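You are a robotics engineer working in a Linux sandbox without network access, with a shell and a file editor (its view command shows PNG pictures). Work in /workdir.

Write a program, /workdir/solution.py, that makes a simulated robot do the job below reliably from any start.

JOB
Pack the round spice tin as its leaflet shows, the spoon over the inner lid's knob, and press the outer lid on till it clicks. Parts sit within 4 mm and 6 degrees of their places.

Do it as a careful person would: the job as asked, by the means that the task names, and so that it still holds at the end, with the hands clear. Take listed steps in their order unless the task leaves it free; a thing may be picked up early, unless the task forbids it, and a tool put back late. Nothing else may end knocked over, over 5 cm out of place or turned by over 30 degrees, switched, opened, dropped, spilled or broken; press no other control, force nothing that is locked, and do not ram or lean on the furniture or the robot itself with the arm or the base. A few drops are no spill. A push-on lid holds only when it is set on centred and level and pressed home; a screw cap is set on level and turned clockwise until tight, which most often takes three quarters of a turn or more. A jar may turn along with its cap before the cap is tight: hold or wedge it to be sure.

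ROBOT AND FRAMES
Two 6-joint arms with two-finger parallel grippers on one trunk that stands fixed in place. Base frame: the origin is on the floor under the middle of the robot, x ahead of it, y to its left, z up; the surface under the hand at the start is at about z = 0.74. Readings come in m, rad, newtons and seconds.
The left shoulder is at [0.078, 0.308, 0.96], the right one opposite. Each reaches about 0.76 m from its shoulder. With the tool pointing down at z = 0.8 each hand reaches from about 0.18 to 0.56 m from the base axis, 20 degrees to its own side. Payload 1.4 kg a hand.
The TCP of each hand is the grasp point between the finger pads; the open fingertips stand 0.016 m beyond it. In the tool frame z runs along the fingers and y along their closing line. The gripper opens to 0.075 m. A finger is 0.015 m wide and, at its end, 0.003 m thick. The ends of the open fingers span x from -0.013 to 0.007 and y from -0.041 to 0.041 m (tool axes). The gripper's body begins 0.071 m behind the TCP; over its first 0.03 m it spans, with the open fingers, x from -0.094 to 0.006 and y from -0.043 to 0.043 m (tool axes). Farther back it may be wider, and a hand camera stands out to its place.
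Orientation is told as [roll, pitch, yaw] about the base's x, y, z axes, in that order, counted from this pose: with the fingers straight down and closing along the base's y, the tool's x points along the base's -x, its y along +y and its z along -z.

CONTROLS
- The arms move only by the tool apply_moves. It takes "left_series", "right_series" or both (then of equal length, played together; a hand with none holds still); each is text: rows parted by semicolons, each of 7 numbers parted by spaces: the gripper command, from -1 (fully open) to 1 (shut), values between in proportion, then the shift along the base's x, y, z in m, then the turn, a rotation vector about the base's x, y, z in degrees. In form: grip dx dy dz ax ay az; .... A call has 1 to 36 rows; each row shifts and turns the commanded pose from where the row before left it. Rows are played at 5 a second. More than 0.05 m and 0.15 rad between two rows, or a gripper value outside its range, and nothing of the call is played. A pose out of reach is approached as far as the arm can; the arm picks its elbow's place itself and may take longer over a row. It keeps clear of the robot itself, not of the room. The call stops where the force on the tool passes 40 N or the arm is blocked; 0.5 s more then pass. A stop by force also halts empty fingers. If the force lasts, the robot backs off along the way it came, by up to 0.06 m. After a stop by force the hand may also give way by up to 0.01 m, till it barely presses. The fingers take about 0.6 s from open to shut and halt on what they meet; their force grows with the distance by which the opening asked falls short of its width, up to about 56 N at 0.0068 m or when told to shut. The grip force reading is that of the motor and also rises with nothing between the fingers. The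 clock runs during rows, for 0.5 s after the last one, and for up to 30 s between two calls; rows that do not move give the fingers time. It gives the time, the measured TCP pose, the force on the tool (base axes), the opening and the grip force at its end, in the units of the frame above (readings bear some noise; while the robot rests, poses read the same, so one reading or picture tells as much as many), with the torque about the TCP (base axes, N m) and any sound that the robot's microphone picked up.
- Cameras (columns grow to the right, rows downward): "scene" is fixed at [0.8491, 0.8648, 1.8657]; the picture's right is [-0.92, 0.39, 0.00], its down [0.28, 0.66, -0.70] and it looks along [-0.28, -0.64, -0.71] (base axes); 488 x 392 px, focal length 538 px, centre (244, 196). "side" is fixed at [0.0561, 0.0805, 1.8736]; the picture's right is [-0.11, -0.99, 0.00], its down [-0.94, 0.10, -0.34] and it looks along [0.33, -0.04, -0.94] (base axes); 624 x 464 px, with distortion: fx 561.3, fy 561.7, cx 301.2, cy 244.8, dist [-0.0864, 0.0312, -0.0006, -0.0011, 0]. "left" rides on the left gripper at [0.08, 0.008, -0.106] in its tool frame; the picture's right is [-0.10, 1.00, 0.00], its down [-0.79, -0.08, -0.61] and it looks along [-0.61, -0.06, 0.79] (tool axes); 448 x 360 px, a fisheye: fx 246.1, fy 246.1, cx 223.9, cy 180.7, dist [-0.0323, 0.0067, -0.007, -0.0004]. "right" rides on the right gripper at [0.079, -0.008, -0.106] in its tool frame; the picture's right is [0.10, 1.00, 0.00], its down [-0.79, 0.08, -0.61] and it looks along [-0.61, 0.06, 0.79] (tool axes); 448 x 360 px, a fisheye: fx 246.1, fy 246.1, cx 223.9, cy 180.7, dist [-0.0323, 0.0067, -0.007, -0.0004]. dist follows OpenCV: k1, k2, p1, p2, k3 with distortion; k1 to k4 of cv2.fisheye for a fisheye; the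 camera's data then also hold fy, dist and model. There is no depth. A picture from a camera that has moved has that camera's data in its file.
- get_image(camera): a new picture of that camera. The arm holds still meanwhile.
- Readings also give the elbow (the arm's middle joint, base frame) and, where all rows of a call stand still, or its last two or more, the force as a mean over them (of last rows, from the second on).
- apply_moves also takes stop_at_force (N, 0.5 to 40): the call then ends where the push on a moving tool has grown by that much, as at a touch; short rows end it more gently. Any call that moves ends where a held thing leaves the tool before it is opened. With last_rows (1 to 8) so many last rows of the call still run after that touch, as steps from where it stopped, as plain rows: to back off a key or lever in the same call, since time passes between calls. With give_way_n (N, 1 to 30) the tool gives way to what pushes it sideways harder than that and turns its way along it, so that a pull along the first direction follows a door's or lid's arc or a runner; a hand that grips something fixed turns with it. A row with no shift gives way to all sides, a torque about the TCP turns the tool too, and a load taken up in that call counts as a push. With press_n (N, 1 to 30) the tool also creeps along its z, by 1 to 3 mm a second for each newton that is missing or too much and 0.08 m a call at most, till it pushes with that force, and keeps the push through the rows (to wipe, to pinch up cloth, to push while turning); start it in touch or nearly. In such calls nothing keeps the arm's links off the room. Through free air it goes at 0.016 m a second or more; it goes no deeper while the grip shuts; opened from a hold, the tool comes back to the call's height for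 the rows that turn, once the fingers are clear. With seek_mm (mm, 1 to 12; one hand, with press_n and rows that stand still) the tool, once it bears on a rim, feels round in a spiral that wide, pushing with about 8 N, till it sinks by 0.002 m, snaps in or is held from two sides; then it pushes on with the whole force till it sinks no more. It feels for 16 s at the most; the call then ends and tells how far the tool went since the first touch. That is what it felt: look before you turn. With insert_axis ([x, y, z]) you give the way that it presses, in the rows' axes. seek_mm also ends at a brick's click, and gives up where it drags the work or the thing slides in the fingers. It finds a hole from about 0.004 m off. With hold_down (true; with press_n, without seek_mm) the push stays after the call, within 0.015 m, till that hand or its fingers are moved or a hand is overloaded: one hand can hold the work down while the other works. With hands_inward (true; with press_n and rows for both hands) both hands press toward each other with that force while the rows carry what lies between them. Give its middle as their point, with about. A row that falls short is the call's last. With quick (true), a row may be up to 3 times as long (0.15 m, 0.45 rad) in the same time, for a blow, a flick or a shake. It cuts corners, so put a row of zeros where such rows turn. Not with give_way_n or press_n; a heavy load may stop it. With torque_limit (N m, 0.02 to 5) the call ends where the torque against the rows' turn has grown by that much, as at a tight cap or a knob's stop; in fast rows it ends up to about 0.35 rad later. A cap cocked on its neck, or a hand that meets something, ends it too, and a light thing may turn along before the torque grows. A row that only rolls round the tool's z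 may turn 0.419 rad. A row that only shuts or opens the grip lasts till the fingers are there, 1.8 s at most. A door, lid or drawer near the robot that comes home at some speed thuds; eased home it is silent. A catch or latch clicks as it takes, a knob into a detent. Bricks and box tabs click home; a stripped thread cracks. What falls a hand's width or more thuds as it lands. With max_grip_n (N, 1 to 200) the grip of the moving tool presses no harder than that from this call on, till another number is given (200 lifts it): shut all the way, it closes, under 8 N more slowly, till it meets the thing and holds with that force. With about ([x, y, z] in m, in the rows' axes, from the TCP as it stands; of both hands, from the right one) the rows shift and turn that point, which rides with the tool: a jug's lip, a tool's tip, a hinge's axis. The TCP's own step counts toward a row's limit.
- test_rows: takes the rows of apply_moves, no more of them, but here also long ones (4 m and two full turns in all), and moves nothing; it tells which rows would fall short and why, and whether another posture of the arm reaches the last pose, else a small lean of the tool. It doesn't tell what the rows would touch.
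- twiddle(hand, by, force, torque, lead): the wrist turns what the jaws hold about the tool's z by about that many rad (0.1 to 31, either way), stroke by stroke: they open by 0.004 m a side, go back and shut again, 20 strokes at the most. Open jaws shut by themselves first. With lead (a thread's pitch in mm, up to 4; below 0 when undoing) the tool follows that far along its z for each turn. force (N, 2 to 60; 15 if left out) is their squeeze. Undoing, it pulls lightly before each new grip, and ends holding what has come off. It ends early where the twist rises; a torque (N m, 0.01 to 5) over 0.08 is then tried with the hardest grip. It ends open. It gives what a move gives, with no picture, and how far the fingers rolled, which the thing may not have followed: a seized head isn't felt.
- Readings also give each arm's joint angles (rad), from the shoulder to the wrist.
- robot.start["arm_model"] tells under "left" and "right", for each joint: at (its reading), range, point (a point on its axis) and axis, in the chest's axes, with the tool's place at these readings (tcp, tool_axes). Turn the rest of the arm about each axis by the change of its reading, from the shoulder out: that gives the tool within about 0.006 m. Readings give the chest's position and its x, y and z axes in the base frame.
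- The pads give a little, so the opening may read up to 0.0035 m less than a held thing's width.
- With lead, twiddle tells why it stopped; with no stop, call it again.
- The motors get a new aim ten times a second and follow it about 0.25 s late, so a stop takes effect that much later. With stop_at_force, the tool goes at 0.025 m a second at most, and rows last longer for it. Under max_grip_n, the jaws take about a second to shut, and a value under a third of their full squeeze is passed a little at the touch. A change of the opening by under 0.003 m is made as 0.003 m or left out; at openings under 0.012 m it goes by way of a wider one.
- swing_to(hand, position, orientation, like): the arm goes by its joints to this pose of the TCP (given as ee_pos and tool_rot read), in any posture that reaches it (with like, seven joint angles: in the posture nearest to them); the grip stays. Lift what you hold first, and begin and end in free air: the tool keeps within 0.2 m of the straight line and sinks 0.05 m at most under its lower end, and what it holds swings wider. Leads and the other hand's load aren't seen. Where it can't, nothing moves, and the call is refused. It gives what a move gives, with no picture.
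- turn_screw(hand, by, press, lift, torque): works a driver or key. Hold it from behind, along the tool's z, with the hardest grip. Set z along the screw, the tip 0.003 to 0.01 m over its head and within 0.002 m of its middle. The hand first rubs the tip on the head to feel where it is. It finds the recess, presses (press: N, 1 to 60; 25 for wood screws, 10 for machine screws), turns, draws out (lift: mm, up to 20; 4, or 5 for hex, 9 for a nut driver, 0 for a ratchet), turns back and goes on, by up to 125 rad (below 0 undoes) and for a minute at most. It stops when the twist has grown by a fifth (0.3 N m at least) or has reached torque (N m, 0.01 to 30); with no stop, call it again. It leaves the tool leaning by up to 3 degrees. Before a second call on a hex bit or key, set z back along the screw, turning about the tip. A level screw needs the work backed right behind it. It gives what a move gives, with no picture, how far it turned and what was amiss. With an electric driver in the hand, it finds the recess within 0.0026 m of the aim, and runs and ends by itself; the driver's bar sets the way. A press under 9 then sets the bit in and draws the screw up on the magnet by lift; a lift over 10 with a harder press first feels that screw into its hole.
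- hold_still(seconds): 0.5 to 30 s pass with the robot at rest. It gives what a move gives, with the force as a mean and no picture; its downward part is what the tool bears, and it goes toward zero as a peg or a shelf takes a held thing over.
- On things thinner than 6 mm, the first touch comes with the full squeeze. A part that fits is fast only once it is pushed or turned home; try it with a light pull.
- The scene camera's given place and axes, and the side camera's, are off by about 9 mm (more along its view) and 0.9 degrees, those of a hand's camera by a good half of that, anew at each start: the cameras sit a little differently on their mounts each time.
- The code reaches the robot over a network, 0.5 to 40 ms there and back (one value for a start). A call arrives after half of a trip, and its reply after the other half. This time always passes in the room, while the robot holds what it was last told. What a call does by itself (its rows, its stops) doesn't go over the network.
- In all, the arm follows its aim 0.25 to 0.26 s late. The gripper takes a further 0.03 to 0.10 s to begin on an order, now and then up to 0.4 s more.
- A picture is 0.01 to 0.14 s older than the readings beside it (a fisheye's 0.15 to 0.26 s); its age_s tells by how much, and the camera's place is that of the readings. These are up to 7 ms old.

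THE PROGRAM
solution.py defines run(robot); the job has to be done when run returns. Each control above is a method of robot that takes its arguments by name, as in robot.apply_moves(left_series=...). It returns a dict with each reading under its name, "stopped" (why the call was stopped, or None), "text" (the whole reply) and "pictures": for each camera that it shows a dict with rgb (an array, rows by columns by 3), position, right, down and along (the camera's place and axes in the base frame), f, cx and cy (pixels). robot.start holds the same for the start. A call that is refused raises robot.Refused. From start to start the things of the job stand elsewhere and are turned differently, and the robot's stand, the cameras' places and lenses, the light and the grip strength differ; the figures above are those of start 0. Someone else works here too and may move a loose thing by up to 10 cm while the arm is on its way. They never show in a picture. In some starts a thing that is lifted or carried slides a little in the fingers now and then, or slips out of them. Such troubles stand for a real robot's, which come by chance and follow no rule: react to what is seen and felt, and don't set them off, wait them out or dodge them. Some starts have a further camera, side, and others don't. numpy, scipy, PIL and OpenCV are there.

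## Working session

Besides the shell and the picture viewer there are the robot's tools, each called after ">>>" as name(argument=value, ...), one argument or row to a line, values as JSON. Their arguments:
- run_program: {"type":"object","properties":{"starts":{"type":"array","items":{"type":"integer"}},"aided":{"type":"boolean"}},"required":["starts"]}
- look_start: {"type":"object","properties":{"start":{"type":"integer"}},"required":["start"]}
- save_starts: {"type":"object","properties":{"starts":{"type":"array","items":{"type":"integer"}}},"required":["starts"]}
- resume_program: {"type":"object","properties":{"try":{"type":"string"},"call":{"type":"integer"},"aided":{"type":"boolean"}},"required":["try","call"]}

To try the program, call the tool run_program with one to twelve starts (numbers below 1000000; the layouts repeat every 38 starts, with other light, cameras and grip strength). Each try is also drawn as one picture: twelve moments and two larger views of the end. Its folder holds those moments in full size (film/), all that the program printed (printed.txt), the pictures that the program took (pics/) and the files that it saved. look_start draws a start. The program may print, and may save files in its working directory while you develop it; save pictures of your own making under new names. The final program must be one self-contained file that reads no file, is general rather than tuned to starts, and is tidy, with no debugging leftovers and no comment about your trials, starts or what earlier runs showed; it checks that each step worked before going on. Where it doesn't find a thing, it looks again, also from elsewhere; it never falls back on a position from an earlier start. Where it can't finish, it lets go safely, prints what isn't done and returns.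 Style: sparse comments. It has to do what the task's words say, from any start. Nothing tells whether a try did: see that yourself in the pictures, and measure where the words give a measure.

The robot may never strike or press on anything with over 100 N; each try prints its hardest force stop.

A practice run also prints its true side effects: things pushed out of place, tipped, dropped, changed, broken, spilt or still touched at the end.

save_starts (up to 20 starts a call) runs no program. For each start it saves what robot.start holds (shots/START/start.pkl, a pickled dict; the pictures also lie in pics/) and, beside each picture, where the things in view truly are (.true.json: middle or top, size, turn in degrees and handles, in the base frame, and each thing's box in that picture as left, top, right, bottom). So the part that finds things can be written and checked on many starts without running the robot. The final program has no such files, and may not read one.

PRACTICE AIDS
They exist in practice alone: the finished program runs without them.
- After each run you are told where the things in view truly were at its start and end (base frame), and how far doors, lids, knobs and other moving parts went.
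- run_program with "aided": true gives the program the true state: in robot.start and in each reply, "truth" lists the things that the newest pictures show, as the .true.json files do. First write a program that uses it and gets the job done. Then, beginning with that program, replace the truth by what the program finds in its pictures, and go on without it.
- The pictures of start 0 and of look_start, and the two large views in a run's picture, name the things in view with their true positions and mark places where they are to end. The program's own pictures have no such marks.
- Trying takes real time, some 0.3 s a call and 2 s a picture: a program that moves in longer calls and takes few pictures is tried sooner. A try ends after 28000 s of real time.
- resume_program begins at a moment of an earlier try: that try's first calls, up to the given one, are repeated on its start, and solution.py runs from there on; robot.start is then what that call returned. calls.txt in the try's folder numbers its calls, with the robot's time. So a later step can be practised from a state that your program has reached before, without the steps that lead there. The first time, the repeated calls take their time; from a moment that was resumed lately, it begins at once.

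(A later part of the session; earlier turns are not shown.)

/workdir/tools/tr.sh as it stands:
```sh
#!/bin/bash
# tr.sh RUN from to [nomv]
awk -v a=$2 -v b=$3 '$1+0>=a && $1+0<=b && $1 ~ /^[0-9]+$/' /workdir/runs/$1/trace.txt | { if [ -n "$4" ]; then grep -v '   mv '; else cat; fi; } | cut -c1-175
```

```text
    ~~~~~~~~~~~^^^^^^^^^
  File "solution.py", line 2011, in see_to
    raise GaveUp(f"the {name} could not be put in its place")
<run_path>.GaveUp: the spoon could not be put in its place

ERR inn 1.0 out 325.7 spo 224.3 sal 1.0 fen 0.4 chi 0.7 tur 2.2 pep 0.4 cor 1.1 cum 0.8 spoonyaw -88.0 z 46 0 0
443 !! stopped in row 7 (right hand): the arm was blocked; the commanded pose is now the measured one ['stopped in row 7 (right hand): the arm was blo
444 !! stopped in row 6 (right hand): the force on the tool passed its limit at 47 N (the readings are from after the stop); the commanded pose is now
tin moved 71 nudges 1 calls 746 pics 227 t 1448 cpu 147 MB 512

start 54: the program ran to its end; ended at 770 s after 426 calls; force stops 0; side effects: none; picture: runs/023_start54/film.png
truly, at the start (base frame, m): round spice tin middle [0.452, -0.101, 0.768], turned -173.0 degrees; salt cup middle [0.4, 0.193, 0.761], turned -91.0 degrees; turmeric cup middle [0.353, 0.104, 0.761], turned 102.0 degrees; chilli cup middle [0.507, 0.306, 0.761], turned -168.0 degrees; fenugreek cup middle [0.322, 0.185, 0.761], turned -171.0 degrees; cumin cup middle [0.393, 0.267, 0.761], turned 94.0 degrees; coriander cup middle [0.51, 0.11, 0.761], turned -111.0 degrees; pepper cup middle [0.287, -0.14, 0.761], turned 100.0 degrees; flat inner lid middle [0.378, -0.32, 0.751], turned -88.0 degrees; brass spice spoon middle [0.231, -0.041, 0.747], turned -117.0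 degrees; deep outer lid middle [0.665, -0.364, 0.765], turned 168.0 degrees
truly, at the end (base frame, m): round spice tin middle [0.435, -0.065, 0.768], turned -169.0 degrees; salt cup middle [0.435, -0.064, 0.765], turned -128.0 degrees; turmeric cup middle [0.377, -0.055, 0.765], turned 24.0 degrees; chilli cup middle [0.399, -0.109, 0.765], turned 94.0 degrees; fenugreek cup middle [0.457, -0.118, 0.765], turned 51.0 degrees; cumin cup middle [0.492, -0.073, 0.765], turned -13.0 degrees; coriander cup middle [0.472, -0.02, 0.765], turned -173.0 degrees; pepper cup middle [0.415, -0.009, 0.765], turned 143.0 degrees; flat inner lid middle [0.434, -0.063, 0.797], turned -51.0 degrees; brass spice spoon middle [0.453, -0.041, 0.796], turned 51.0 degrees; deep outer lid middle [0.435, -0.065, 0.81], turned -155.0 degrees; upright skewer middle [0.575, 0.565, 0.82], turned -90.0 degrees; three-armed handle middle [0.637, 0.44, 0.756], turned -90.0 degrees; upright skewer middle [0.645, 0.565, 0.82], turned -90.0 degrees; skewer peg board middle [0.645, 0.565, 0.751], turned -90.0 degrees
SHOVE after cumin 287 [-17.0  36.0   0.0] turned 4
inner lid: it is no longer where it was
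ERR inn 2.2 out 0.0 spo 1.9 sal 1.0 fen 1.7 chi 1.2 tur 1.1 pep 2.0 cor 0.5 cum 1.2 spoonyaw 0.1 z 46 49 45
tin moved 40 nudges 4 calls 427 pics 130 t 770 cpu 61 MB 316

start 58: the program ran to its end; ended at 718 s after 403 calls; force stops 0; side effects: none; picture: runs/023_start58/film.png
truly, at the start (base frame, m): round spice tin middle [0.462, -0.197, 0.768], turned -87.0 degrees; salt cup middle [0.451, 0.144, 0.761], turned 144.0 degrees; turmeric cup middle [0.39, -0.046, 0.761], turned -93.0 degrees; chilli cup middle [0.555, 0.16, 0.761], turned -8.0 degrees; fenugreek cup middle [0.447, 0.036, 0.761], turned 14.0 degrees; cumin cup middle [0.273, 0.132, 0.761], turned 151.0 degrees; coriander cup middle [0.556, 0.002, 0.761], turned 10.0 degrees; pepper cup middle [0.239, -0.045, 0.761], turned 94.0 degrees; flat inner lid middle [0.279, -0.432, 0.751], turned -94.0 degrees; brass spice spoon middle [0.259, -0.221, 0.747], turned 177.0 degrees; deep outer lid middle [0.489, -0.42, 0.765], turned -88.0 degrees; upright skewer middle [0.525, 0.465, 0.82], turned -90.0 degrees; three-armed handle middle [0.587, 0.34, 0.756], turned -90.0 degrees; upright skewer middle [0.595, 0.465, 0.82], turned -90.0 degrees; skewer peg board middle [0.595, 0.465, 0.751], turned -90.0 degrees; upright skewer middle [0.665, 0.465, 0.82], turned -90.0 degrees
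truly, at the end (base frame, m): round spice tin middle [0.536, -0.167, 0.768], turned -97.0 degrees; salt cup middle [0.535, -0.167, 0.765], turned 51.0 degrees; turmeric cup middle [0.488, -0.133, 0.765], turned 150.0 degrees; chilli cup middle [0.483, -0.189, 0.765], turned -99.0 degrees; fenugreek cup middle [0.531, -0.225, 0.765], turned 59.0 degrees; cumin cup middle [0.583, -0.201, 0.765], turned 37.0 degrees; coriander cup middle [0.588, -0.143, 0.765], turned -24.0 degrees; pepper cup middle [0.542, -0.11, 0.765], turned 141.0 degrees; flat inner lid middle [0.534, -0.167, 0.797], turned 3.0 degrees; brass spice spoon middle [0.561, -0.155, 0.796], turned 24.0 degrees; deep outer lid middle [0.536, -0.167, 0.81], turned -66.0 degrees; upright skewer middle [0.525, 0.465, 0.82], turned -90.0 degrees; upright skewer middle [0.595, 0.465, 0.82], turned -90.0 degrees; three-armed handle middle [0.587, 0.34, 0.756], turned -90.0 degrees; skewer peg board middle [0.595, 0.465, 0.751], turned -90.0 degrees; upright skewer middle [0.665, 0.465, 0.82], turned -90.0 degrees
SHOVE after pepper 194 [ 74.0  30.0   0.0] turned -10
coriander: the tin is no longer where it was
ERR inn 2.0 out 0.0 spo 1.1 sal 1.0 fen 0.9 chi 1.8 tur 1.0 pep 0.7 cor 0.9 cum 0.1 spoonyaw -0.2 z 46 49 45
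tin moved 80 nudges 3 calls 404 pics 120 t 718 cpu 56 MB 276

start 48: the program ran to its end; ended at 1508 s after 660 calls; force stops 0; side effects: none; picture: runs/023_start48/film.png
truly, at the start (base frame, m): round spice tin middle [0.461, -0.097, 0.768], turned -89.0 degrees; salt cup middle [0.419, 0.128, 0.761], turned 82.0 degrees; turmeric cup middle [0.282, -0.139, 0.761], turned -58.0 degrees; chilli cup middle [0.394, 0.269, 0.761], turned -152.0 degrees; fenugreek cup middle [0.503, 0.072, 0.761], turned -89.0 degrees; cumin cup middle [0.299, -0.029, 0.761], turned 47.0 degrees; coriander cup middle [0.506, 0.186, 0.761], turned 97.0 degrees; pepper cup middle [0.611, 0.275, 0.761], turned 101.0 degrees; flat inner lid middle [0.358, -0.364, 0.751], turned -82.0 degrees; brass spice spoon middle [0.258, 0.113, 0.747], turned -37.0 degrees; deep outer lid middle [0.677, -0.337, 0.765], turned 174.0 degrees; spice tin leaflet middle [0.723, 0.007, 0.873], turned -90.0 degrees
truly, at the end (base frame, m): round spice tin middle [0.486, -0.127, 0.768], turned -85.0 degrees; salt cup middle [0.487, -0.125, 0.765], turned 63.0 degrees; turmeric cup middle [0.429, -0.117, 0.765], turned -138.0 degrees; chilli cup middle [0.449, -0.171, 0.765], turned 146.0 degrees; fenugreek cup middle [0.508, -0.181, 0.765], turned -67.0 degrees; cumin cup middle [0.543, -0.136, 0.765], turned -28.0 degrees; coriander cup middle [0.523, -0.081, 0.765], turned -13.0 degrees; pepper cup middle [0.467, -0.072, 0.765], turned 95.0 degrees; flat inner lid middle [0.486, -0.127, 0.797], turned -48.0 degrees; brass spice spoon middle [0.504, -0.105, 0.796], turned 51.0 degrees; deep outer lid middle [0.486, -0.127, 0.81], turned -156.0 degrees; upright skewer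 middle [0.575, 0.565, 0.82], turned -90.0 degrees; three-armed handle middle [0.637, 0.44, 0.756], turned -90.0 degrees; upright skewer middle [0.645, 0.565, 0.82], turned -90.0 degrees; skewer peg board middle [0.645, 0.565, 0.751], turned -90.0 degrees
coriander: it has shifted in the fingers
coriander: it slipped from the fingers
  fallen coriander 266 n4 0.28 tilt 109 dir 130 err[-157.4 -243.1   5.7] true tilt 87
  fallen coriander 273 n3 0.24 tilt 72 dir 116 err[-130.6 -224.7   6.3] true tilt 87
coriander: not found: coriander
  fallen coriander 325 n4 0.27 tilt 9 dir 49 err[-249.1 -251.0  30.1] true tilt 87
  fallen coriander 331 n3 0.26 tilt 14 dir 63 err[-252.7 -251.7  32.1] true tilt 87
coriander: not found: coriander
  fallen coriander 385 n4 0.26 tilt 110 dir 108 err[-129.0 -227.8   6.4] true tilt 87
  fallen coriander 391 n3 0.25 tilt 76 dir 106 err[-121.5 -223.7   6.0] true tilt 87
coriander: not found: coriander
  fallen coriander 444 n4 0.29 tilt 21 dir 104 err[-151.9 -302.6  36.6] true tilt 87
coriander: it is no longer where it was
  fallen coriander 463 n4 0.43 tilt 89 dir 37 err[ -1.6  -1.4   0.9] true tilt 87
  fallen coriander 469 n3 0.51 tilt 95 dir -142 err[  0.5   1.0   2.2] true tilt 87
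SHOVE after spoon 616 [ 25.0 -30.0   0.0] turned 4
ERR inn 0.0 out 0.0 spo 0.2 sal 2.2 fen 1.6 chi 0.8 tur 0.5 pep 1.5 cor 1.2 cum 0.5 spoonyaw 0.4 z 46 49 45
tin moved 39 nudges 3 calls 661 pics 230 t 1508 cpu 197 MB 489

start 40: the program ran to its end; ended at 2124 s after 905 calls; force stops 0; side effects: none; picture: runs/023_start40/film.png
truly, at the start (base frame, m): round spice tin middle [0.449, -0.074, 0.768], turned -63.0 degrees; salt cup middle [0.272, 0.272, 0.761], turned -86.0 degrees; turmeric cup middle [0.253, 0.048, 0.761], turned -178.0 degrees; chilli cup middle [0.431, 0.188, 0.761], turned -123.0 degrees; fenugreek cup middle [0.265, -0.042, 0.761], turned 130.0 degrees; cumin cup middle [0.457, 0.29, 0.761], turned -13.0 degrees; coriander cup middle [0.525, 0.145, 0.761], turned -30.0 degrees; pepper cup middle [0.261, 0.146, 0.761], turned 145.0 degrees; flat inner lid middle [0.281, -0.323, 0.751], turned -86.0 degrees; brass spice spoon middle [0.221, -0.158, 0.747], turned -17.0 degrees; deep outer lid middle [0.496, -0.339, 0.765], turned 97.0 degrees; spice tin leaflet middle [0.698, -0.006, 0.873], turned -90.0 degrees
truly, at the end (base frame, m): round spice tin middle [0.449, -0.074, 0.768], turned -63.0 degrees; salt cup middle [0.449, -0.073, 0.765], turned -117.0 degrees; turmeric cup middle [0.39, -0.066, 0.765], turned 87.0 degrees; chilli cup middle [0.413, -0.119, 0.765], turned -136.0 degrees; fenugreek cup middle [0.47, -0.126, 0.765], turned 170.0 degrees; cumin cup middle [0.508, -0.081, 0.765], turned -106.0 degrees; pepper cup middle [0.427, -0.02, 0.765], turned 176.0 degrees; flat inner lid middle [0.448, -0.074, 0.797], turned 5.0 degrees; brass spice spoon middle [0.444, -0.06, 0.796], turned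 44.0 degrees; deep outer lid middle [0.496, -0.339, 0.765], turned 97.0 degrees; upright skewer middle [0.525, 0.565, 0.82], turned -90.0 degrees; three-armed handle middle [0.587, 0.44, 0.756], turned -90.0 degrees; upright skewer middle [0.595, 0.565, 0.82], turned -90.0 degrees; skewer peg board middle [0.595, 0.565, 0.751], turned -90.0 degrees
0
DROP inner lid table 385 [-169.0 -250.0  11.0] tilt 0
inner lid: test
DROP inner lid tin 404 [-49.0  42.0  67.0] tilt 0
inner lid: test
  fallen inner lid 414 n4 0.68 tilt 0 dir 162 err[  0.1  -0.4  -0.7] true tilt 0
  fallen inner lid 420 n3 0.63 tilt 1 dir 87 err[ 48.3 -41.4   1.7] true tilt 0
spoon: it slipped from the fingers
DROP spoon tin 499 [ -5.0  14.0  56.0] tilt 0
spoon: test
  fallen spoon 509 n4 0.37 tilt 63 dir 32 err[ 99.0  51.4  -5.5] true tilt 0
  fallen spoon 515 n3 0.30 tilt 56 dir 50 err[ 69.1  71.0   6.3] true tilt 0
spoon: not found: spoon
  fallen spoon 566 n4 0.36 tilt 60 dir 3 err[165.3  52.6 -37.6] true tilt 0
  fallen spoon 572 n3 0.20 tilt 47 dir 1 err[163.8  69.1 -39.3] true tilt 0
spoon: not found: spoon
  fallen spoon 624 n4 0.34 tilt 60 dir 2 err[165.1  76.9 -37.5] true tilt 0
  fallen spoon 630 n3 0.20 tilt 46 dir 1 err[162.9 102.2 -39.4] true tilt 0
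spoon: not found: spoon
  fallen spoon 681 n4 0.31 tilt 52 dir -18 err[116.9 -16.8 -10.0] true tilt 0
  fallen spoon 687 n3 0.25 tilt 49 dir -16 err[110.0 -28.6  -6.7] true tilt 0
spoon: not found: spoon
  fallen spoon 740 n4 0.35 tilt 60 dir 3 err[165.5  80.3 -37.7] true tilt 0
  fallen spoon 746 n3 0.19 tilt 47 dir 3 err[163.8 107.9 -39.3] true tilt 0
spoon: not found: spoon
  fallen spoon 797 n4 0.39 tilt 53 dir 4 err[164.6  40.6 -38.4] true tilt 0
  fallen spoon 803 n3 0.20 tilt 46 dir 1 err[164.3  65.7 -39.4] true tilt 0
spoon: not found: spoon
  fallen spoon 855 n4 0.34 tilt 53 dir 3 err[164.5  88.5 -38.5] true tilt 0
  fallen spoon 861 n3 0.19 tilt 46 dir -1 err[163.2 122.4 -39.6] true tilt 0
spoon: not found: spoon
Traceback (most recent call last):
  File "solution.py", line 2111, in run
    try: J=rb.job=Packing(rb); main(J,rb) if 'main' in globals() else (J.run(),J.withdraw(),J.left_to_do() and print('LEFT',J.left_to_do()))
                               ~~~~^^^^^^
  File "solution.py", line 2123, in main
    if not when: return drops(J,rb)
                        ~~~~~^^^^^^
  File "solution.py", line 2157, in drops
    try: J.run()
         ~~~~~^^
  File "solution.py", line 2018, in run
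    self.see_to(name)
    ~~~~~~~~~~~^^^^^^
  File "solution.py", line 2011, in see_to
    raise GaveUp(f"the {name} could not be put in its place")
<run_path>.GaveUp: the spoon could not be put in its place

ERR inn 1.0 out 269.1 spo 26.2 sal 1.0 fen 1.9 chi 0.9 tur 1.5 pep 0.3 cor 0.5 cum 1.8 spoonyaw -8.2 z 46 49 0
tin moved 0 nudges 1 calls 906 pics 346 t 2124 cpu 268 MB 529

start 43: the program ran to its end; ended at 1213 s after 635 calls; force stops 0; side effects: none; picture: runs/023_start43/film.png
truly, at the start (base frame, m): round spice tin middle [0.443, -0.2, 0.768], turned -96.0 degrees; salt cup middle [0.42, 0.086, 0.761], turned -4.0 degrees; turmeric cup middle [0.241, -0.027, 0.761], turned 56.0 degrees; chilli cup middle [0.516, 0.169, 0.761], turned -2.0 degrees; fenugreek cup middle [0.529, -0.032, 0.761], turned 107.0 degrees; cumin cup middle [0.381, 0.187, 0.761], turned -119.0 degrees; coriander cup middle [0.365, -0.01, 0.761], turned -70.0 degrees; pepper cup middle [0.288, 0.092, 0.761], turned 67.0 degrees; flat inner lid middle [0.351, -0.42, 0.751], turned -94.0 degrees; brass spice spoon middle [0.266, -0.249, 0.747], turned -130.0 degrees; deep outer lid middle [0.583, -0.471, 0.765], turned -22.0 degrees; upright skewer middle [0.525, 0.465, 0.82], turned -90.0 degrees; three-armed handle middle [0.587, 0.34, 0.756], turned -90.0 degrees; upright skewer middle [0.595, 0.465, 0.82], turned -90.0 degrees; skewer peg board middle [0.595, 0.465, 0.751], turned -90.0 degrees; upright skewer middle [0.665, 0.465, 0.82], turned -90.0 degrees
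truly, at the end (base frame, m): round spice tin middle [0.443, -0.2, 0.768], turned -96.0 degrees; salt cup middle [0.442, -0.199, 0.765], turned -36.0 degrees; turmeric cup middle [0.39, -0.174, 0.765], turned -39.0 degrees; chilli cup middle [0.394, -0.232, 0.765], turned -93.0 degrees; fenugreek cup middle [0.448, -0.258, 0.765], turned -10.0 degrees; cumin cup middle [0.495, -0.226, 0.765], turned 136.0 degrees; coriander cup middle [0.492, -0.167, 0.765], turned -52.0 degrees; pepper cup middle [0.439, -0.141, 0.765], turned 80.0 degrees; flat inner lid middle [0.443, -0.199, 0.797], turned -39.0 degrees; brass spice spoon middle [0.468, -0.184, 0.796], turned 32.0 degrees; deep outer lid middle [0.443, -0.2, 0.81], turned 78.0 degrees; upright skewer middle [0.525, 0.465, 0.82], turned -90.0 degrees; upright skewer middle [0.595, 0.465, 0.82], turned -90.0 degrees; three-armed handle middle [0.587, 0.34, 0.756], turned -90.0 degrees; skewer peg board middle [0.595, 0.465, 0.751], turned -90.0 degrees; upright skewer middle [0.665, 0.465, 0.82], turned -90.0 degrees
DROP coriander tin 187 [ 16.0 -51.0  67.0] tilt 0
coriander: test
  fallen coriander 197 n4 0.52 tilt 5 dir 109 err[  0.1  -0.5  -0.8] true tilt 0
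  fallen coriander 203 n3 0.54 tilt 5 dir -47 err[ -0.0  -0.2   1.0] true tilt 0
DROP inner lid table 351 [-92.0 -220.0  11.0] tilt 0
inner lid: test
DROP inner lid tin 371 [ 26.0  26.0  67.0] tilt 0
inner lid: test
  fallen inner lid 381 n4 0.56 tilt 1 dir 42 err[-31.0 -24.4   2.2] true tilt 0
  fallen inner lid 387 n3 0.59 tilt 1 dir 168 err[-26.3 -25.0  -0.0] true tilt 0
DROP spoon table 467 [-80.0 224.0   7.0] tilt 0
spoon: test
DROP spoon tin 486 [  7.0  51.0  56.0] tilt 0
spoon: test
  fallen spoon 496 n4 0.32 tilt 32 dir 167 err[ 46.9  28.7  17.0] true tilt 0
  fallen spoon 503 n3 0.36 tilt 6 dir -170 err[  1.1   0.6   4.3] true tilt 0
DROP outer lid table 555 [137.0 -260.0  25.0] tilt 0
outer lid: test
DROP outer lid tin 574 [-72.0  24.0  62.0] tilt 25
outer lid: test
  fallen outer lid 584 n4 0.53 tilt 25 dir 159 err[  9.5  -4.3  54.0] true tilt 25
  fallen outer lid 590 n3 0.42 tilt 27 dir 163 err[  9.8  -5.5  58.7] true tilt 25
ERR inn 1.0 out 0.0 spo 1.2 sal 1.4 fen 1.1 chi 0.9 tur 1.0 pep 1.1 cor 1.1 cum 0.5 spoonyaw -1.9 z 46 49 45
tin moved 0 nudges 5 calls 636 pics 196 t 1213 cpu 164 MB 529

start 45: the program ran to its end; ended at 2193 s after 855 calls; force stops 0; side effects: none; picture: runs/023_start45/film.png
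truly, at the start (base frame, m): round spice tin middle [0.5, -0.11, 0.768], turned -99.0 degrees; salt cup middle [0.499, 0.289, 0.761], turned -127.0 degrees; turmeric cup middle [0.325, 0.046, 0.761], turned -42.0 degrees; chilli cup middle [0.592, 0.266, 0.761], turned -28.0 degrees; fenugreek cup middle [0.535, 0.071, 0.761], turned -2.0 degrees; cumin cup middle [0.473, 0.169, 0.761], turned 150.0 degrees; coriander cup middle [0.599, 0.166, 0.761], turned -81.0 degrees; pepper cup middle [0.31, 0.195, 0.761], turned -32.0 degrees; flat inner lid middle [0.357, -0.344, 0.751], turned -103.0 degrees; brass spice spoon middle [0.295, -0.118, 0.747], turned -61.0 degrees; deep outer lid middle [0.606, -0.352, 0.765], turned -167.0 degrees; upright skewer middle [0.575, 0.565, 0.82], turned -90.0 degrees; three-armed handle middle [0.637, 0.44, 0.756], turned -90.0 degrees; upright skewer middle [0.645, 0.565, 0.82], turned -90.0 degrees; skewer peg board middle [0.645, 0.565, 0.751], turned -90.0 degrees
truly, at the end (base frame, m): round spice tin middle [0.5, -0.11, 0.768], turned -99.0 degrees; salt cup middle [0.498, -0.11, 0.765], turned 142.0 degrees; turmeric cup middle [0.444, -0.093, 0.765], turned -137.0 degrees; chilli cup middle [0.457, -0.15, 0.765], turned -31.0 degrees; fenugreek cup middle [0.512, -0.167, 0.765], turned 61.0 degrees; cumin cup middle [0.556, -0.128, 0.765], turned 41.0 degrees; coriander cup middle [0.543, -0.07, 0.765], turned -107.0 degrees; pepper cup middle [0.486, -0.054, 0.765], turned -5.0 degrees; flat inner lid middle [0.429, -0.105, 0.807], turned -72.0 degrees; brass spice spoon middle [0.295, -0.118, 0.747], turned -61.0 degrees; deep outer lid middle [0.606, -0.352, 0.765], turned -167.0 degrees; upright skewer middle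 [0.575, 0.565, 0.82], turned -90.0 degrees; three-armed handle middle [0.637, 0.44, 0.756], turned -90.0 degrees; upright skewer middle [0.645, 0.565, 0.82], turned -90.0 degrees; skewer peg board middle [0.645, 0.565, 0.751], turned -90.0 degrees
  fallen coriander 285 n3 0.55 tilt 31 dir 2 err[ -0.3   0.3  -0.3] true tilt 31
cumin: it slipped from the fingers
DROP inner lid table 407 [-142.0 -234.0  11.0] tilt 0
inner lid: test
DROP inner lid tin 428 [-72.0   8.0  67.0] tilt 0
inner lid: test
  fallen inner lid 438 n4 0.59 tilt 1 dir -28 err[ -0.1  -0.6   1.4] true tilt 0
  fallen inner lid 444 n3 0.20 tilt 24 dir -101 err[ -0.6   5.8 -20.1] true tilt 0
inner lid: not found: inner lid
  fallen inner lid 494 n4 0.32 tilt 3 dir 7 err[148.4 -20.0  -0.2] true tilt 0
  fallen inner lid 500 n3 0.34 tilt 6 dir -15 err[148.7 -21.3   3.0] true tilt 0
inner lid: the fingers closed to 0 mm instead of on it
  fallen inner lid 571 n4 0.53 tilt 1 dir 93 err[ -1.0   0.9  -1.5] true tilt 0
  fallen inner lid 577 n3 0.23 tilt 27 dir 165 err[  4.4  -1.6 -17.0] true tilt 0
inner lid: not found: inner lid
  fallen inner lid 633 n4 0.62 tilt 2 dir -67 err[ -0.0   0.1   1.3] true tilt 0
  fallen inner lid 640 n3 0.20 tilt 21 dir 49 err[ -4.8  -4.2 -24.7] true tilt 0
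inner lid: not found: inner lid
  fallen inner lid 699 n4 0.36 tilt 5 dir -19 err[148.1 -13.7   0.9] true tilt 0
  fallen inner lid 705 n3 0.34 tilt 3 dir -38 err[148.4 -12.8  -1.6] true tilt 0
inner lid: the fingers closed to 0 mm instead of on it
  fallen inner lid 776 n4 0.57 tilt 0 dir -24 err[ -0.6  -0.4  -0.9] true tilt 0
  fallen inner lid 782 n3 0.23 tilt 20 dir 119 err[ -0.3  -5.9 -25.8] true tilt 0
inner lid: not found: inner lid
  fallen inner lid 848 n4 0.33 tilt 7 dir -35 err[149.5 -14.7   1.9] true tilt 0
  fallen inner lid 855 n3 0.33 tilt 4 dir -3 err[146.6 -11.0  -1.6] true tilt 0
Traceback (most recent call last):
  File "solution.py", line 2111, in run
    try: J=rb.job=Packing(rb); main(J,rb) if 'main' in globals() else (J.run(),J.withdraw(),J.left_to_do() and print('LEFT',J.left_to_do()))
                               ~~~~^^^^^^
  File "solution.py", line 2123, in main
    if not when: return drops(J,rb)
                        ~~~~~^^^^^^
  File "solution.py", line 2157, in drops
    try: J.run()
         ~~~~~^^
  File "solution.py", line 2018, in run
    self.see_to(name)
    ~~~~~~~~~~~^^^^^^
  File "solution.py", line 2011, in see_to
    raise GaveUp(f"the {name} could not be put in its place")
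<run_path>.GaveUp: the inner lid could not be put in its place

ERR inn 71.2 out 264.2 spo 219.5 sal 2.0 fen 1.0 chi 0.7 tur 0.6 pep 1.2 cor 0.7 cum 1.1 spoonyaw -103.8 z 56 0 0
tin moved 0 nudges 1 calls 856 pics 327 t 2193 cpu 371 MB 664

start 38: the program ran to its end; ended at 1276 s after 641 calls; force stops 0; side effects: none; picture: runs/023_start38/film.png
truly, at the start (base frame, m): round spice tin middle [0.487, -0.098, 0.768], turned -86.0 degrees; salt cup middle [0.284, 0.164, 0.761], turned 14.0 degrees; turmeric cup middle [0.335, 0.073, 0.761], turned 174.0 degrees; chilli cup middle [0.558, 0.302, 0.761], turned -73.0 degrees; fenugreek cup middle [0.563, 0.074, 0.761], turned -179.0 degrees; cumin cup middle [0.441, 0.095, 0.761], turned -47.0 degrees; coriander cup middle [0.502, 0.197, 0.761], turned -58.0 degrees; pepper cup middle [0.287, 0.284, 0.761], turned 109.0 degrees; flat inner lid middle [0.35, -0.342, 0.751], turned -161.0 degrees; brass spice spoon middle [0.336, -0.131, 0.747], turned 57.0 degrees; deep outer lid middle [0.619, -0.369, 0.765], turned 43.0 degrees; upright skewer middle [0.575, 0.565, 0.82], turned -90.0 degrees; three-armed handle middle [0.637, 0.44, 0.756], turned -90.0 degrees; upright skewer middle [0.645, 0.565, 0.82], turned -90.0 degrees; skewer peg board middle [0.645, 0.565, 0.751], turned -90.0 degrees
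truly, at the end (base frame, m): round spice tin middle [0.486, -0.097, 0.768], turned -86.0 degrees; salt cup middle [0.487, -0.097, 0.765], turned -35.0 degrees; turmeric cup middle [0.43, -0.083, 0.765], turned 141.0 degrees; chilli cup middle [0.447, -0.139, 0.765], turned -174.0 degrees; fenugreek cup middle [0.503, -0.154, 0.765], turned -160.0 degrees; cumin cup middle [0.544, -0.111, 0.765], turned -112.0 degrees; coriander cup middle [0.528, -0.055, 0.765], turned -138.0 degrees; pepper cup middle [0.471, -0.04, 0.765], turned 106.0 degrees; flat inner lid middle [0.487, -0.097, 0.797], turned -130.0 degrees; brass spice spoon middle [0.508, -0.076, 0.796], turned 46.0 degrees; deep outer lid middle [0.486, -0.097, 0.81], turned 93.0 degrees; upright skewer middle [0.575, 0.565, 0.82], turned -90.0 degrees; three-armed handle middle [0.637, 0.44, 0.756], turned -90.0 degrees; upright skewer middle [0.645, 0.565, 0.82], turned -90.0 degrees
DROP turmeric tin 183 [-59.0  17.0  30.0] tilt 87
turmeric: test
  fallen turmeric 193 n4 0.41 tilt 86 dir 163 err[ -0.4  -0.1   0.7] true tilt 87
  fallen turmeric 200 n3 0.42 tilt 77 dir 162 err[ -2.3   1.1   1.9] true tilt 87
DROP inner lid table 392 [-134.0 -243.0  11.0] tilt 0
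inner lid: test
DROP inner lid tin 411 [  0.0   0.0  57.0] tilt 0
inner lid: test
  fallen inner lid 421 n4 0.51 tilt 2 dir 117 err[ -1.1  -0.0   9.9] true tilt 0
  fallen inner lid 427 n3 0.48 tilt 3 dir 139 err[ -3.1   3.9   9.4] true tilt 0
DROP spoon table 479 [-155.0 -32.0   7.0] tilt 0
spoon: test
DROP spoon tin 498 [ 45.0   8.0  56.0] tilt 0
spoon: test
  fallen spoon 508 n4 0.37 tilt 10 dir 22 err[ -2.3   0.4   2.2] true tilt 0
  fallen spoon 514 n3 0.38 tilt 5 dir -94 err[ -1.1  -0.6  -0.9] true tilt 0
DROP outer lid table 565 [138.0 -265.0  25.0] tilt 0
outer lid: test
DROP outer lid tin 584 [ 36.0  -2.0  72.0] tilt 17
outer lid: test
  fallen outer lid 594 n4 0.33 tilt 25 dir 12 err[-15.3   0.1  24.6] true tilt 17
  fallen outer lid 600 n3 0.51 tilt 17 dir -2 err[ -6.5   0.1  34.9] true tilt 17
ERR inn 1.0 out 0.0 spo 2.3 sal 1.0 fen 1.6 chi 1.3 tur 0.3 pep 1.6 cor 1.7 cum 1.7 spoonyaw 0.0 z 46 49 45
tin moved 1 nudges 3 calls 642 pics 198 t 1276 cpu 159 MB 503

start 44: the program ran to its end; ended at 1285 s after 630 calls; force stops 0; side effects: none; picture: runs/023_start44/film.png
truly, at the start (base frame, m): round spice tin middle [0.505, -0.2, 0.768], turned -98.0 degrees; salt cup middle [0.381, 0.14, 0.761], turned 134.0 degrees; turmeric cup middle [0.256, -0.042, 0.761], turned -85.0 degrees; chilli cup middle [0.556, 0.14, 0.761], turned -176.0 degrees; fenugreek cup middle [0.472, 0.116, 0.761], turned 160.0 degrees; cumin cup middle [0.482, 0.007, 0.761], turned -21.0 degrees; coriander cup middle [0.577, 0.009, 0.761], turned 68.0 degrees; pepper cup middle [0.38, -0.008, 0.761], turned 93.0 degrees; flat inner lid middle [0.337, -0.428, 0.751], turned -97.0 degrees; brass spice spoon middle [0.345, -0.166, 0.747], turned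 -88.0 degrees; deep outer lid middle [0.677, -0.448, 0.765], turned 171.0 degrees; upright skewer middle [0.575, 0.465, 0.82], turned -90.0 degrees; three-armed handle middle [0.637, 0.34, 0.756], turned -90.0 degrees; upright skewer middle [0.645, 0.465, 0.82], turned -90.0 degrees; skewer peg board middle [0.645, 0.465, 0.751], turned -90.0 degrees
truly, at the end (base frame, m): round spice tin middle [0.505, -0.2, 0.768], turned -98.0 degrees; salt cup middle [0.506, -0.2, 0.765], turned 104.0 degrees; turmeric cup middle [0.455, -0.173, 0.765], turned 170.0 degrees; chilli cup middle [0.457, -0.231, 0.765], turned 121.0 degrees; fenugreek cup middle [0.507, -0.259, 0.765], turned 172.0 degrees; cumin cup middle [0.557, -0.228, 0.765], turned -89.0 degrees; coriander cup middle [0.555, -0.169, 0.765], turned 53.0 degrees; pepper cup middle [0.503, -0.143, 0.765], turned -160.0 degrees; flat inner lid middle [0.506, -0.201, 0.797], turned -72.0 degrees; brass spice spoon middle [0.53, -0.186, 0.796], turned 32.0 degrees; deep outer lid middle [0.505, -0.2, 0.81], turned -163.0 degrees; upright skewer middle [0.575, 0.465, 0.82], turned -90.0 degrees; upright skewer middle [0.645, 0.465, 0.82], turned -90.0 degrees; three-armed handle middle [0.637, 0.34, 0.756], turned -90.0 degrees; skewer peg board middle [0.645, 0.465, 0.751], turned -90.0 degrees
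fenugreek: it is no longer where it was
DROP pepper tin 183 [-61.0  -9.0  67.0] tilt 0
pepper: test
  fallen pepper 193 n4 0.52 tilt 4 dir 19 err[ -1.1   0.5   0.7] true tilt 0
  fallen pepper 199 n3 0.51 tilt 4 dir 18 err[ -1.0   0.9  -1.9] true tilt 0
DROP inner lid table 320 [-168.0 -228.0  11.0] tilt 0
inner lid: test
DROP inner lid tin 352 [ 15.0   9.0  66.0] tilt 6
inner lid: test
  fallen inner lid 363 n4 0.65 tilt 5 dir -138 err[  1.0   1.2  11.7] true tilt 6
  fallen inner lid 370 n3 0.64 tilt 6 dir -143 err[  1.4   1.7  11.4] true tilt 6
DROP spoon table 438 [-129.0 199.0   7.0] tilt 0
spoon: test
DROP spoon tin 457 [ 20.0  14.0  69.0] tilt 21
spoon: test
  fallen spoon 468 n4 0.46 tilt 25 dir 60 err[ -0.8  -1.0  27.8] true tilt 21
  fallen spoon 474 n3 0.42 tilt 21 dir 2 err[ -1.7   0.5  26.5] true tilt 21
DROP outer lid table 548 [-117.0 216.0  25.0] tilt 0
outer lid: test
DROP outer lid tin 571 [ 39.0   0.0  72.0] tilt 18
outer lid: test
  fallen outer lid 581 n4 0.31 tilt 27 dir -1 err[-12.8   0.8  31.7] true tilt 18
  fallen outer lid 587 n3 0.35 tilt 25 dir 5 err[-12.6  -3.0  28.4] true tilt 18
ERR inn 1.4 out 0.0 spo 1.4 sal 1.0 fen 1.0 chi 1.2 tur 1.2 pep 1.0 cor 0.9 cum 1.1 spoonyaw 0.0 z 46 49 45
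tin moved 0 nudges 2 calls 631 pics 199 t 1285 cpu 166 MB 508
```

```bash
cd /workdir; tools/tr.sh 023_start57 385 422 nomv | cut -c1-150; echo; tools/tr.sh 023_start52 400 490 | cut -c1-160
```

```text
385 r set_down<free_hands    spoon est[-187.8 120.8  52.3] m0.87/0.79 tilt0.6 err[  0.4   0.9   1.3] t1 yaw-0.1 F[ -1.5  -0.8  -0.7] w9.0 0.3s 
387 r land<set_down          spoon est[-190.3 118.5   2.7] m0.70/0.80 tilt0.5 err[  0.5   0.9   0.7] t1 yaw-0.7 F[ -0.5  -1.2   0.4] w9.0 0.3s 
391 r release<set_down<free_ spoon est[-188.7 122.2   0.6] m0.92/0.85 err[  0.1   0.7   0.6] t0 yaw-0.3 F[  0.4  -0.3  -0.9] w26.9 0.3s 
394 r check<take<set_aside   spoon est[-188.9 122.1   0.6] m-1.00/0.74 err[ -0.1   0.6   0.6] t0 yaw-0.3 F[ -2.3   0.5  -0.7] w42.0 0.4s 
396 r check<take<set_aside   spoon est[-189.1 122.1   0.6] m-1.00/0.90 err[ -0.2   0.5   0.6] t0 yaw-0.2 F[ -0.1  -0.3   0.4] w42.0 0.4s 
400 r take<set_aside         spoon est[-189.1 122.1   0.6] m-1.00/0.89 err[ -0.2   0.5   0.6] t0 yaw-0.2 F[ -0.4   0.9  -1.9] w14.9 0.3s 
402 r set_down<set_aside     spoon est[-189.0 122.1   0.6] m-1.00/0.86 err[ -0.2   0.5   0.6] t0 yaw-0.3 F[ -0.5   0.3   0.4] w14.9 0.8s 
402 >> spoon: the spot to set it down is taken
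404 r set_down<free_hands    spoon est[-189.0 122.1   0.6] m-1.00/0.88 err[ -0.2   0.5   0.6] t0 yaw-0.3 F[ -0.3  -0.7   0.2] w14.9 0.1s 
404 >> spoon: the spot to set it down is taken
406 r set_down<free_hands    spoon est[-189.0 122.1   0.6] m-1.00/0.89 err[ -0.2   0.5   0.6] t0 yaw-0.3 F[  0.3  -0.4   0.3] w14.9 0.1s 
406 >> spoon: the spot to set it down is taken
408 r set_down<free_hands    spoon est[-189.0 122.1   0.6] m-1.00/0.85 err[ -0.2   0.5   0.6] t0 yaw-0.3 F[ -0.5  -0.2  -1.0] w14.9 0.1s 
408 >> spoon: the spot to set it down is taken
410 r set_down<free_hands    spoon est[-189.0 122.1   0.6] m-1.00/0.88 err[ -0.2   0.5   0.6] t0 yaw-0.3 F[  0.0   0.4  -0.5] w14.9 0.1s 
410 >> spoon: the spot to set it down is taken
412 r set_down<free_hands    spoon est[-189.1 122.1   0.6] m-1.00/0.88 err[ -0.2   0.5   0.6] t0 yaw-0.3 F[ -0.2  -0.2  -1.2] w14.9 0.1s 
412 >> spoon: the spot to set it down is taken
414 r set_down<free_hands    spoon est[-189.1 122.1   0.6] m-1.00/0.87 err[ -0.2   0.5   0.6] t0 yaw-0.3 F[  0.8   0.0  -0.3] w14.9 0.1s 
414 >> spoon: the spot to set it down is taken
416 r set_down<free_hands    spoon est[-189.1 122.1   0.6] m-1.00/0.89 err[ -0.2   0.5   0.6] t0 yaw-0.3 F[ -0.3   0.5  -0.2] w14.9 0.1s 
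416 >> spoon: the spot to set it down is taken
418 r set_down<free_hands    spoon est[-189.1 122.1   0.6] m-1.00/0.87 err[ -0.2   0.6   0.6] t0 yaw-0.3 F[ -0.2  -0.1  -0.1] w14.9 0.1s 
418 >> On withdrawing: the spot to set it down is taken
420 r set_down<free_hands    spoon est[-189.1 122.1   0.6] m-1.00/0.88 err[ -0.2   0.6   0.6] t0 yaw-0.3 F[ -0.4   0.5   0.0] w14.9 0.1s 
420 >> On withdrawing: the spot to set it down is taken
421 >> Traceback (most recent call last):
421 >> ERR inn 320.2 out 269.1 spo 224.6 sal 1.4 fen 2.6 chi 1.5 tur 1.0 pep 1.0 cor 1.5 cum 0.5 spoonyaw -3.9 z 198 0 0
421 >> tin moved 75 nudges 3 calls 422 pics 130 t 742 cpu 58 MB 286

401 >> SHOVE after spoon 402 [ 57.0 -29.0   0.0] turned -11
401 PLAN outer lid right cost 1.1 pitch 15 turned -4 yaw 28 x 0.000 spot None
403   mv travel miss [ -2.4  -2.3   0.1] z 98 Fz 0.4
404 r check<take<fetch       outer est[103.8 -251.1   0.6] m0.96/0.00 err[ 56.8 -29.1   0.6] t0 F[ -2.9   0.7   0.4] w59.0 0.1s 
405   mv take miss [ -1.3   1.4  -2.8] z 55 Fz 1.3
406 r check<take<fetch       outer est[103.8 -251.1   0.6] m0.97/-1.00 err[ 56.8 -29.1   0.6] t0 F[ -0.3  -0.3   1.3] w59.0 0.0s 
407   mv take miss [  0.0  -0.7   0.0] z 36 Fz 0.2
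409   mv take miss [ -4.9   0.1  -5.6] z 67 Fz -2.5
410 r take<fetch             outer est[ 98.4 -252.6  67.7] m0.81/0.00 tilt1.5 err[ 56.4 -28.6   3.7] t1 F[  0.2   0.3  -2.5] w30.8 0.1s 
411   mv travel miss [ -1.2   3.1  -1.5] z 78 Fz -0.7
412 r close                  outer est[ 41.7  25.7  78.4] m0.84/0.00 tilt0.8 err[ 57.7 -28.3   3.4] t1 F[  2.1   1.5  -0.7] w30.8 0.1s 
413   mv close miss [ -1.0  -1.7  -2.7] z 70 Fz -1.0
414   mv settle miss [  1.4  -0.8   0.5] z 60 Fz 2.7
415   mv settle miss [  1.0  -0.7   0.3] z 60 Fz -0.9
416   mv settle miss [  1.2  -0.7   0.5] z 60 Fz -0.6
417   mv settle miss [ -0.3  -1.0   0.4] z 60 Fz -0.7
418 r align<close            outer est[  2.1  -0.1  60.4] m0.94/-1.00 tilt2.9 err[ 58.1 -27.1   7.4] t3 F[ -0.3  -0.1  -0.7] w30.8 0.4s 
419   mv settle miss [  0.6  -0.7   2.8] z 62 Fz -0.8
420   mv settle miss [  0.4  -0.8   0.1] z 59 Fz 3.1
421   mv settle miss [  0.4  -0.8   0.2] z 59 Fz 0.9
422   mv settle miss [  0.4  -0.7   0.2] z 59 Fz 2.2
423 r align<close            outer est[  1.5  -0.1  59.8] m0.56/-1.00 tilt0.2 err[ 57.5 -28.1   6.8] t3 F[ -0.1  -0.3   2.2] w30.8 0.1s 
424   mv settle miss [ -0.7  -0.7   0.0] z 59 Fz -1.2
425   mv settle miss [ -0.4  -0.0  -0.4] z 59 Fz -0.6
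426 r align<close            outer est[  0.1   0.1  59.7] m0.71/-1.00 tilt0.6 err[ 57.1 -26.9   6.7] t3 F[ -3.4  -0.8  -0.6] w30.8 0.1s 
427   mv close miss [ -0.1  -0.5  15.8] z 54 Fz 7.6
428 r close                  outer est[  1.8  -1.2  55.7] m0.92/-1.00 tilt4.8 err[ 59.8 -29.2  12.7] t5 F[ -1.4   0.7   7.6] w30.8 0.4s 
429   mv close miss [ -2.2   0.7  17.9] z 56 Fz 6.0
430 r close                  outer est[  1.6  -0.5  57.1] m0.93/-1.00 tilt3.4 err[ 58.6 -28.5   9.1] t4 F[ -4.6  -0.1   6.0] w30.6 0.4s 
431   mv close miss [ -4.5   1.4  18.0] z 56 Fz 5.7
432 r close                  outer est[  1.5  -0.9  57.2] m0.90/-1.00 tilt3.3 err[ 59.5 -27.9   8.2] t4 F[ -3.8   0.4   5.7] w30.6 0.4s 
433   mv close miss [ -6.7   1.7  18.0] z 56 Fz 5.0
434 r close                  outer est[  1.9  -0.4  56.2] m0.65/-1.00 tilt3.1 err[ 59.9 -27.4   6.2] t4 F[ -3.6  -0.6   5.0] w30.6 0.4s 
435   mv close miss [ -8.5   2.2  17.0] z 55 Fz 4.1
436 r close                  outer est[  1.9  -0.7  55.9] m0.83/-1.00 tilt3.0 err[ 59.9 -26.7   5.9] t4 F[ -4.3  -0.3   4.1] w30.6 0.4s 
437   mv close miss [  0.6   0.6  15.0] z 53 Fz 7.1
438 r close                  outer est[ 10.4   1.2  53.9] m0.82/0.00 tilt2.7 err[ 59.4 -27.8   4.9] t4 F[ -3.7   0.3   7.1] w30.6 0.1s 
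439   push [ -0.0  -0.0  -8.0] F [ -0.9   1.6  10.4] moved [  5.8   0.3  -1.5]
440   push [ -0.0  -0.0 -16.0] F [ -3.4   1.7  15.2] moved [ -2.2   3.1  -8.1]
441   push [ -0.0  -0.0 -22.0] F [ -2.9   2.5  23.3] moved [ -0.7   1.4  -2.5]
442   push [ -0.0  -0.0 -27.0] F [ -4.8   1.0  28.5] moved [ -2.3   1.7  -3.8]
443 !! stopped in row 7 (right hand): the arm was blocked; the commanded pose is now the measured one ['stopped in row 7 (right hand): the arm was blocked; the 
443   push [ -0.0  -0.0 -32.0] F [  1.6   2.1   5.9] moved [  0.3   1.4   2.0]
444 !! stopped in row 6 (right hand): the force on the tool passed its limit at 47 N (the readings are from after the stop); the commanded pose is now the measu
444   push [ -0.0  -0.0 -37.0] F [  1.1   2.3   2.4] moved [  2.5   2.4  -1.2]
445   push [  0.0   0.0   0.0] F [ -0.1   1.0   2.5] moved [  0.6   0.5   0.2]
447   mv release miss [ 17.7   4.9 -12.7] z 116 Fz 0.1
448 r release<close          outer est[ 18.1   7.4  45.7] m0.18/0.14 err[ 64.1 -26.6  46.7] t21 F[  1.1   1.0   0.1] w51.3 0.4s ?outer:0.18
448 >> outer lid: it did not click
448 PLAN outer lid right cost 1.3 pitch 15 turned 28 yaw 28 x 0.000 spot None
450   mv travel miss [ -2.1   3.3  -9.8] z 133 Fz -0.1
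451 r check<take<fetch       outer est[ 18.1   7.4  45.7] m0.16/0.00 err[ 64.1 -26.6  46.7] t21 F[  1.5   0.6  -0.1] w58.3 0.4s ?outer:0.16
452   mv take miss [ -0.8   2.9 -10.6] z 92 Fz 0.4
453 r check<take<fetch       outer est[ 18.1   7.4  45.7] m0.15/0.00 err[ 64.1 -26.6  46.7] t21 F[ -0.8  -0.5   0.4] w58.3 0.4s ?outer:0.15
454   mv settle miss [ -2.3   2.6  -9.5] z 94 Fz -0.4
455   mv settle miss [ -1.1   1.8  -4.7] z 98 Fz -0.1
456   mv take miss [  0.0   1.1   2.7] z 84 Fz 5.4
457   mv settle miss [  0.2   1.4   3.0] z 84 Fz 2.5
458   mv settle miss [  0.0   0.9   2.5] z 83 Fz 2.9
459   mv settle miss [  0.1   0.9   2.4] z 83 Fz 2.5
460   mv settle miss [ -0.0   0.8   2.5] z 83 Fz 3.4
462   mv take miss [ -6.6   0.3 -13.2] z 59 Fz -1.8
463 r take<fetch             outer est[ 22.3  -3.5  59.8] m0.82/0.05 tilt20.3 err[ 72.3 -33.5  44.8] t20 F[  0.5   0.0  -1.8] w31.8 0.5s 
464   mv travel miss [ -4.2  -3.3 -11.9] z 67 Fz -2.4
465 r close                  outer est[ -2.5  -4.6  68.1] m0.61/-1.00 tilt1.0 err[ 63.5 -26.6   1.1] t0 F[ -2.4  -0.8  -2.4] w31.8 0.1s 
466   mv close miss [  0.6  -1.6  -2.4] z 70 Fz -2.8
467   mv settle miss [  1.2  -1.3  -2.5] z 57 Fz -0.1
468   mv settle miss [  0.1  -0.5  -1.5] z 58 Fz -2.0
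469 r align<close            outer est[  0.1  -0.3  58.5] m0.61/-1.00 tilt0.3 err[ 64.1 -26.3   2.5] t1 F[ -1.6  -0.8  -2.0] w31.8 0.1s 
470   mv close miss [  0.5   1.0  14.7] z 53 Fz 6.1
471 r close                  outer est[  0.8  -2.6  55.1] m0.86/-1.00 tilt1.9 err[ 64.8 -29.6   5.1] t2 F[  0.0   1.0   6.1] w31.8 0.4s 
472   mv close miss [ -1.3   0.9  14.8] z 53 Fz 5.8
473 r close                  outer est[  1.5  -2.1  54.4] m0.87/-1.00 tilt2.5 err[ 64.5 -29.1   5.4] t2 F[ -4.7  -1.7   5.8] w31.8 0.4s 
474   mv close miss [ -1.6   3.3  14.2] z 53 Fz 4.2
475 r close                  outer est[  2.2  -2.0  53.9] m0.92/-1.00 tilt2.7 err[ 64.2 -29.0   5.9] t3 F[ -3.5  -1.3   4.2] w31.8 0.4s 
476   mv close miss [ -1.9   4.0  14.7] z 53 Fz 4.3
477 r close                  outer est[  2.6  -2.6  54.0] m0.89/-1.00 tilt2.4 err[ 64.6 -29.6   5.0] t2 F[ -3.6   0.2   4.3] w31.6 0.4s 
478   mv close miss [ -2.1   5.6  15.6] z 54 Fz 4.3
479 r close                  outer est[  3.7  -0.1  53.0] m0.79/-1.00 tilt3.0 err[ 65.7 -27.1   4.0] t2 F[ -4.8  -1.2   4.3] w31.5 0.3s 
480   mv close miss [ -1.5   9.6  16.2] z 54 Fz 5.7
481 r close                  outer est[  3.5   0.2  54.4] m0.76/-1.00 tilt1.7 err[ 65.5 -26.8   1.4] t1 F[  0.2   1.4   5.7] w31.3 0.4s 
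482   push [ -0.0  -0.0  -8.0] F [ -4.7  -0.9  10.8] moved [  6.9   0.1  -4.5]
483 !! stopped in row 3 (right hand): the held thing left the tool; the commanded pose is now the measured one ['stopped in row 3 (right hand): the held thing l
483 >> outer lid: it slipped from the fingers
484   mv free_han miss [ 26.9 -10.7   1.0] z 118 Fz -0.5
486   mv travel miss [  5.7  -6.3   2.6] z 130 Fz 0.6
487 r look_from<inspect<sear  F[  0.1  -0.4   0.6] w75.0 0.9s ?tin:0.06 ?inner:0.05 ?spoon:0.20
488   mv travel miss [  3.9  -6.1   0.4] z 132 Fz -0.4
489 r look_from<inspect<sear  F[ -2.5  -0.7  -0.4] w75.0 0.7s ?tin:0.05
```

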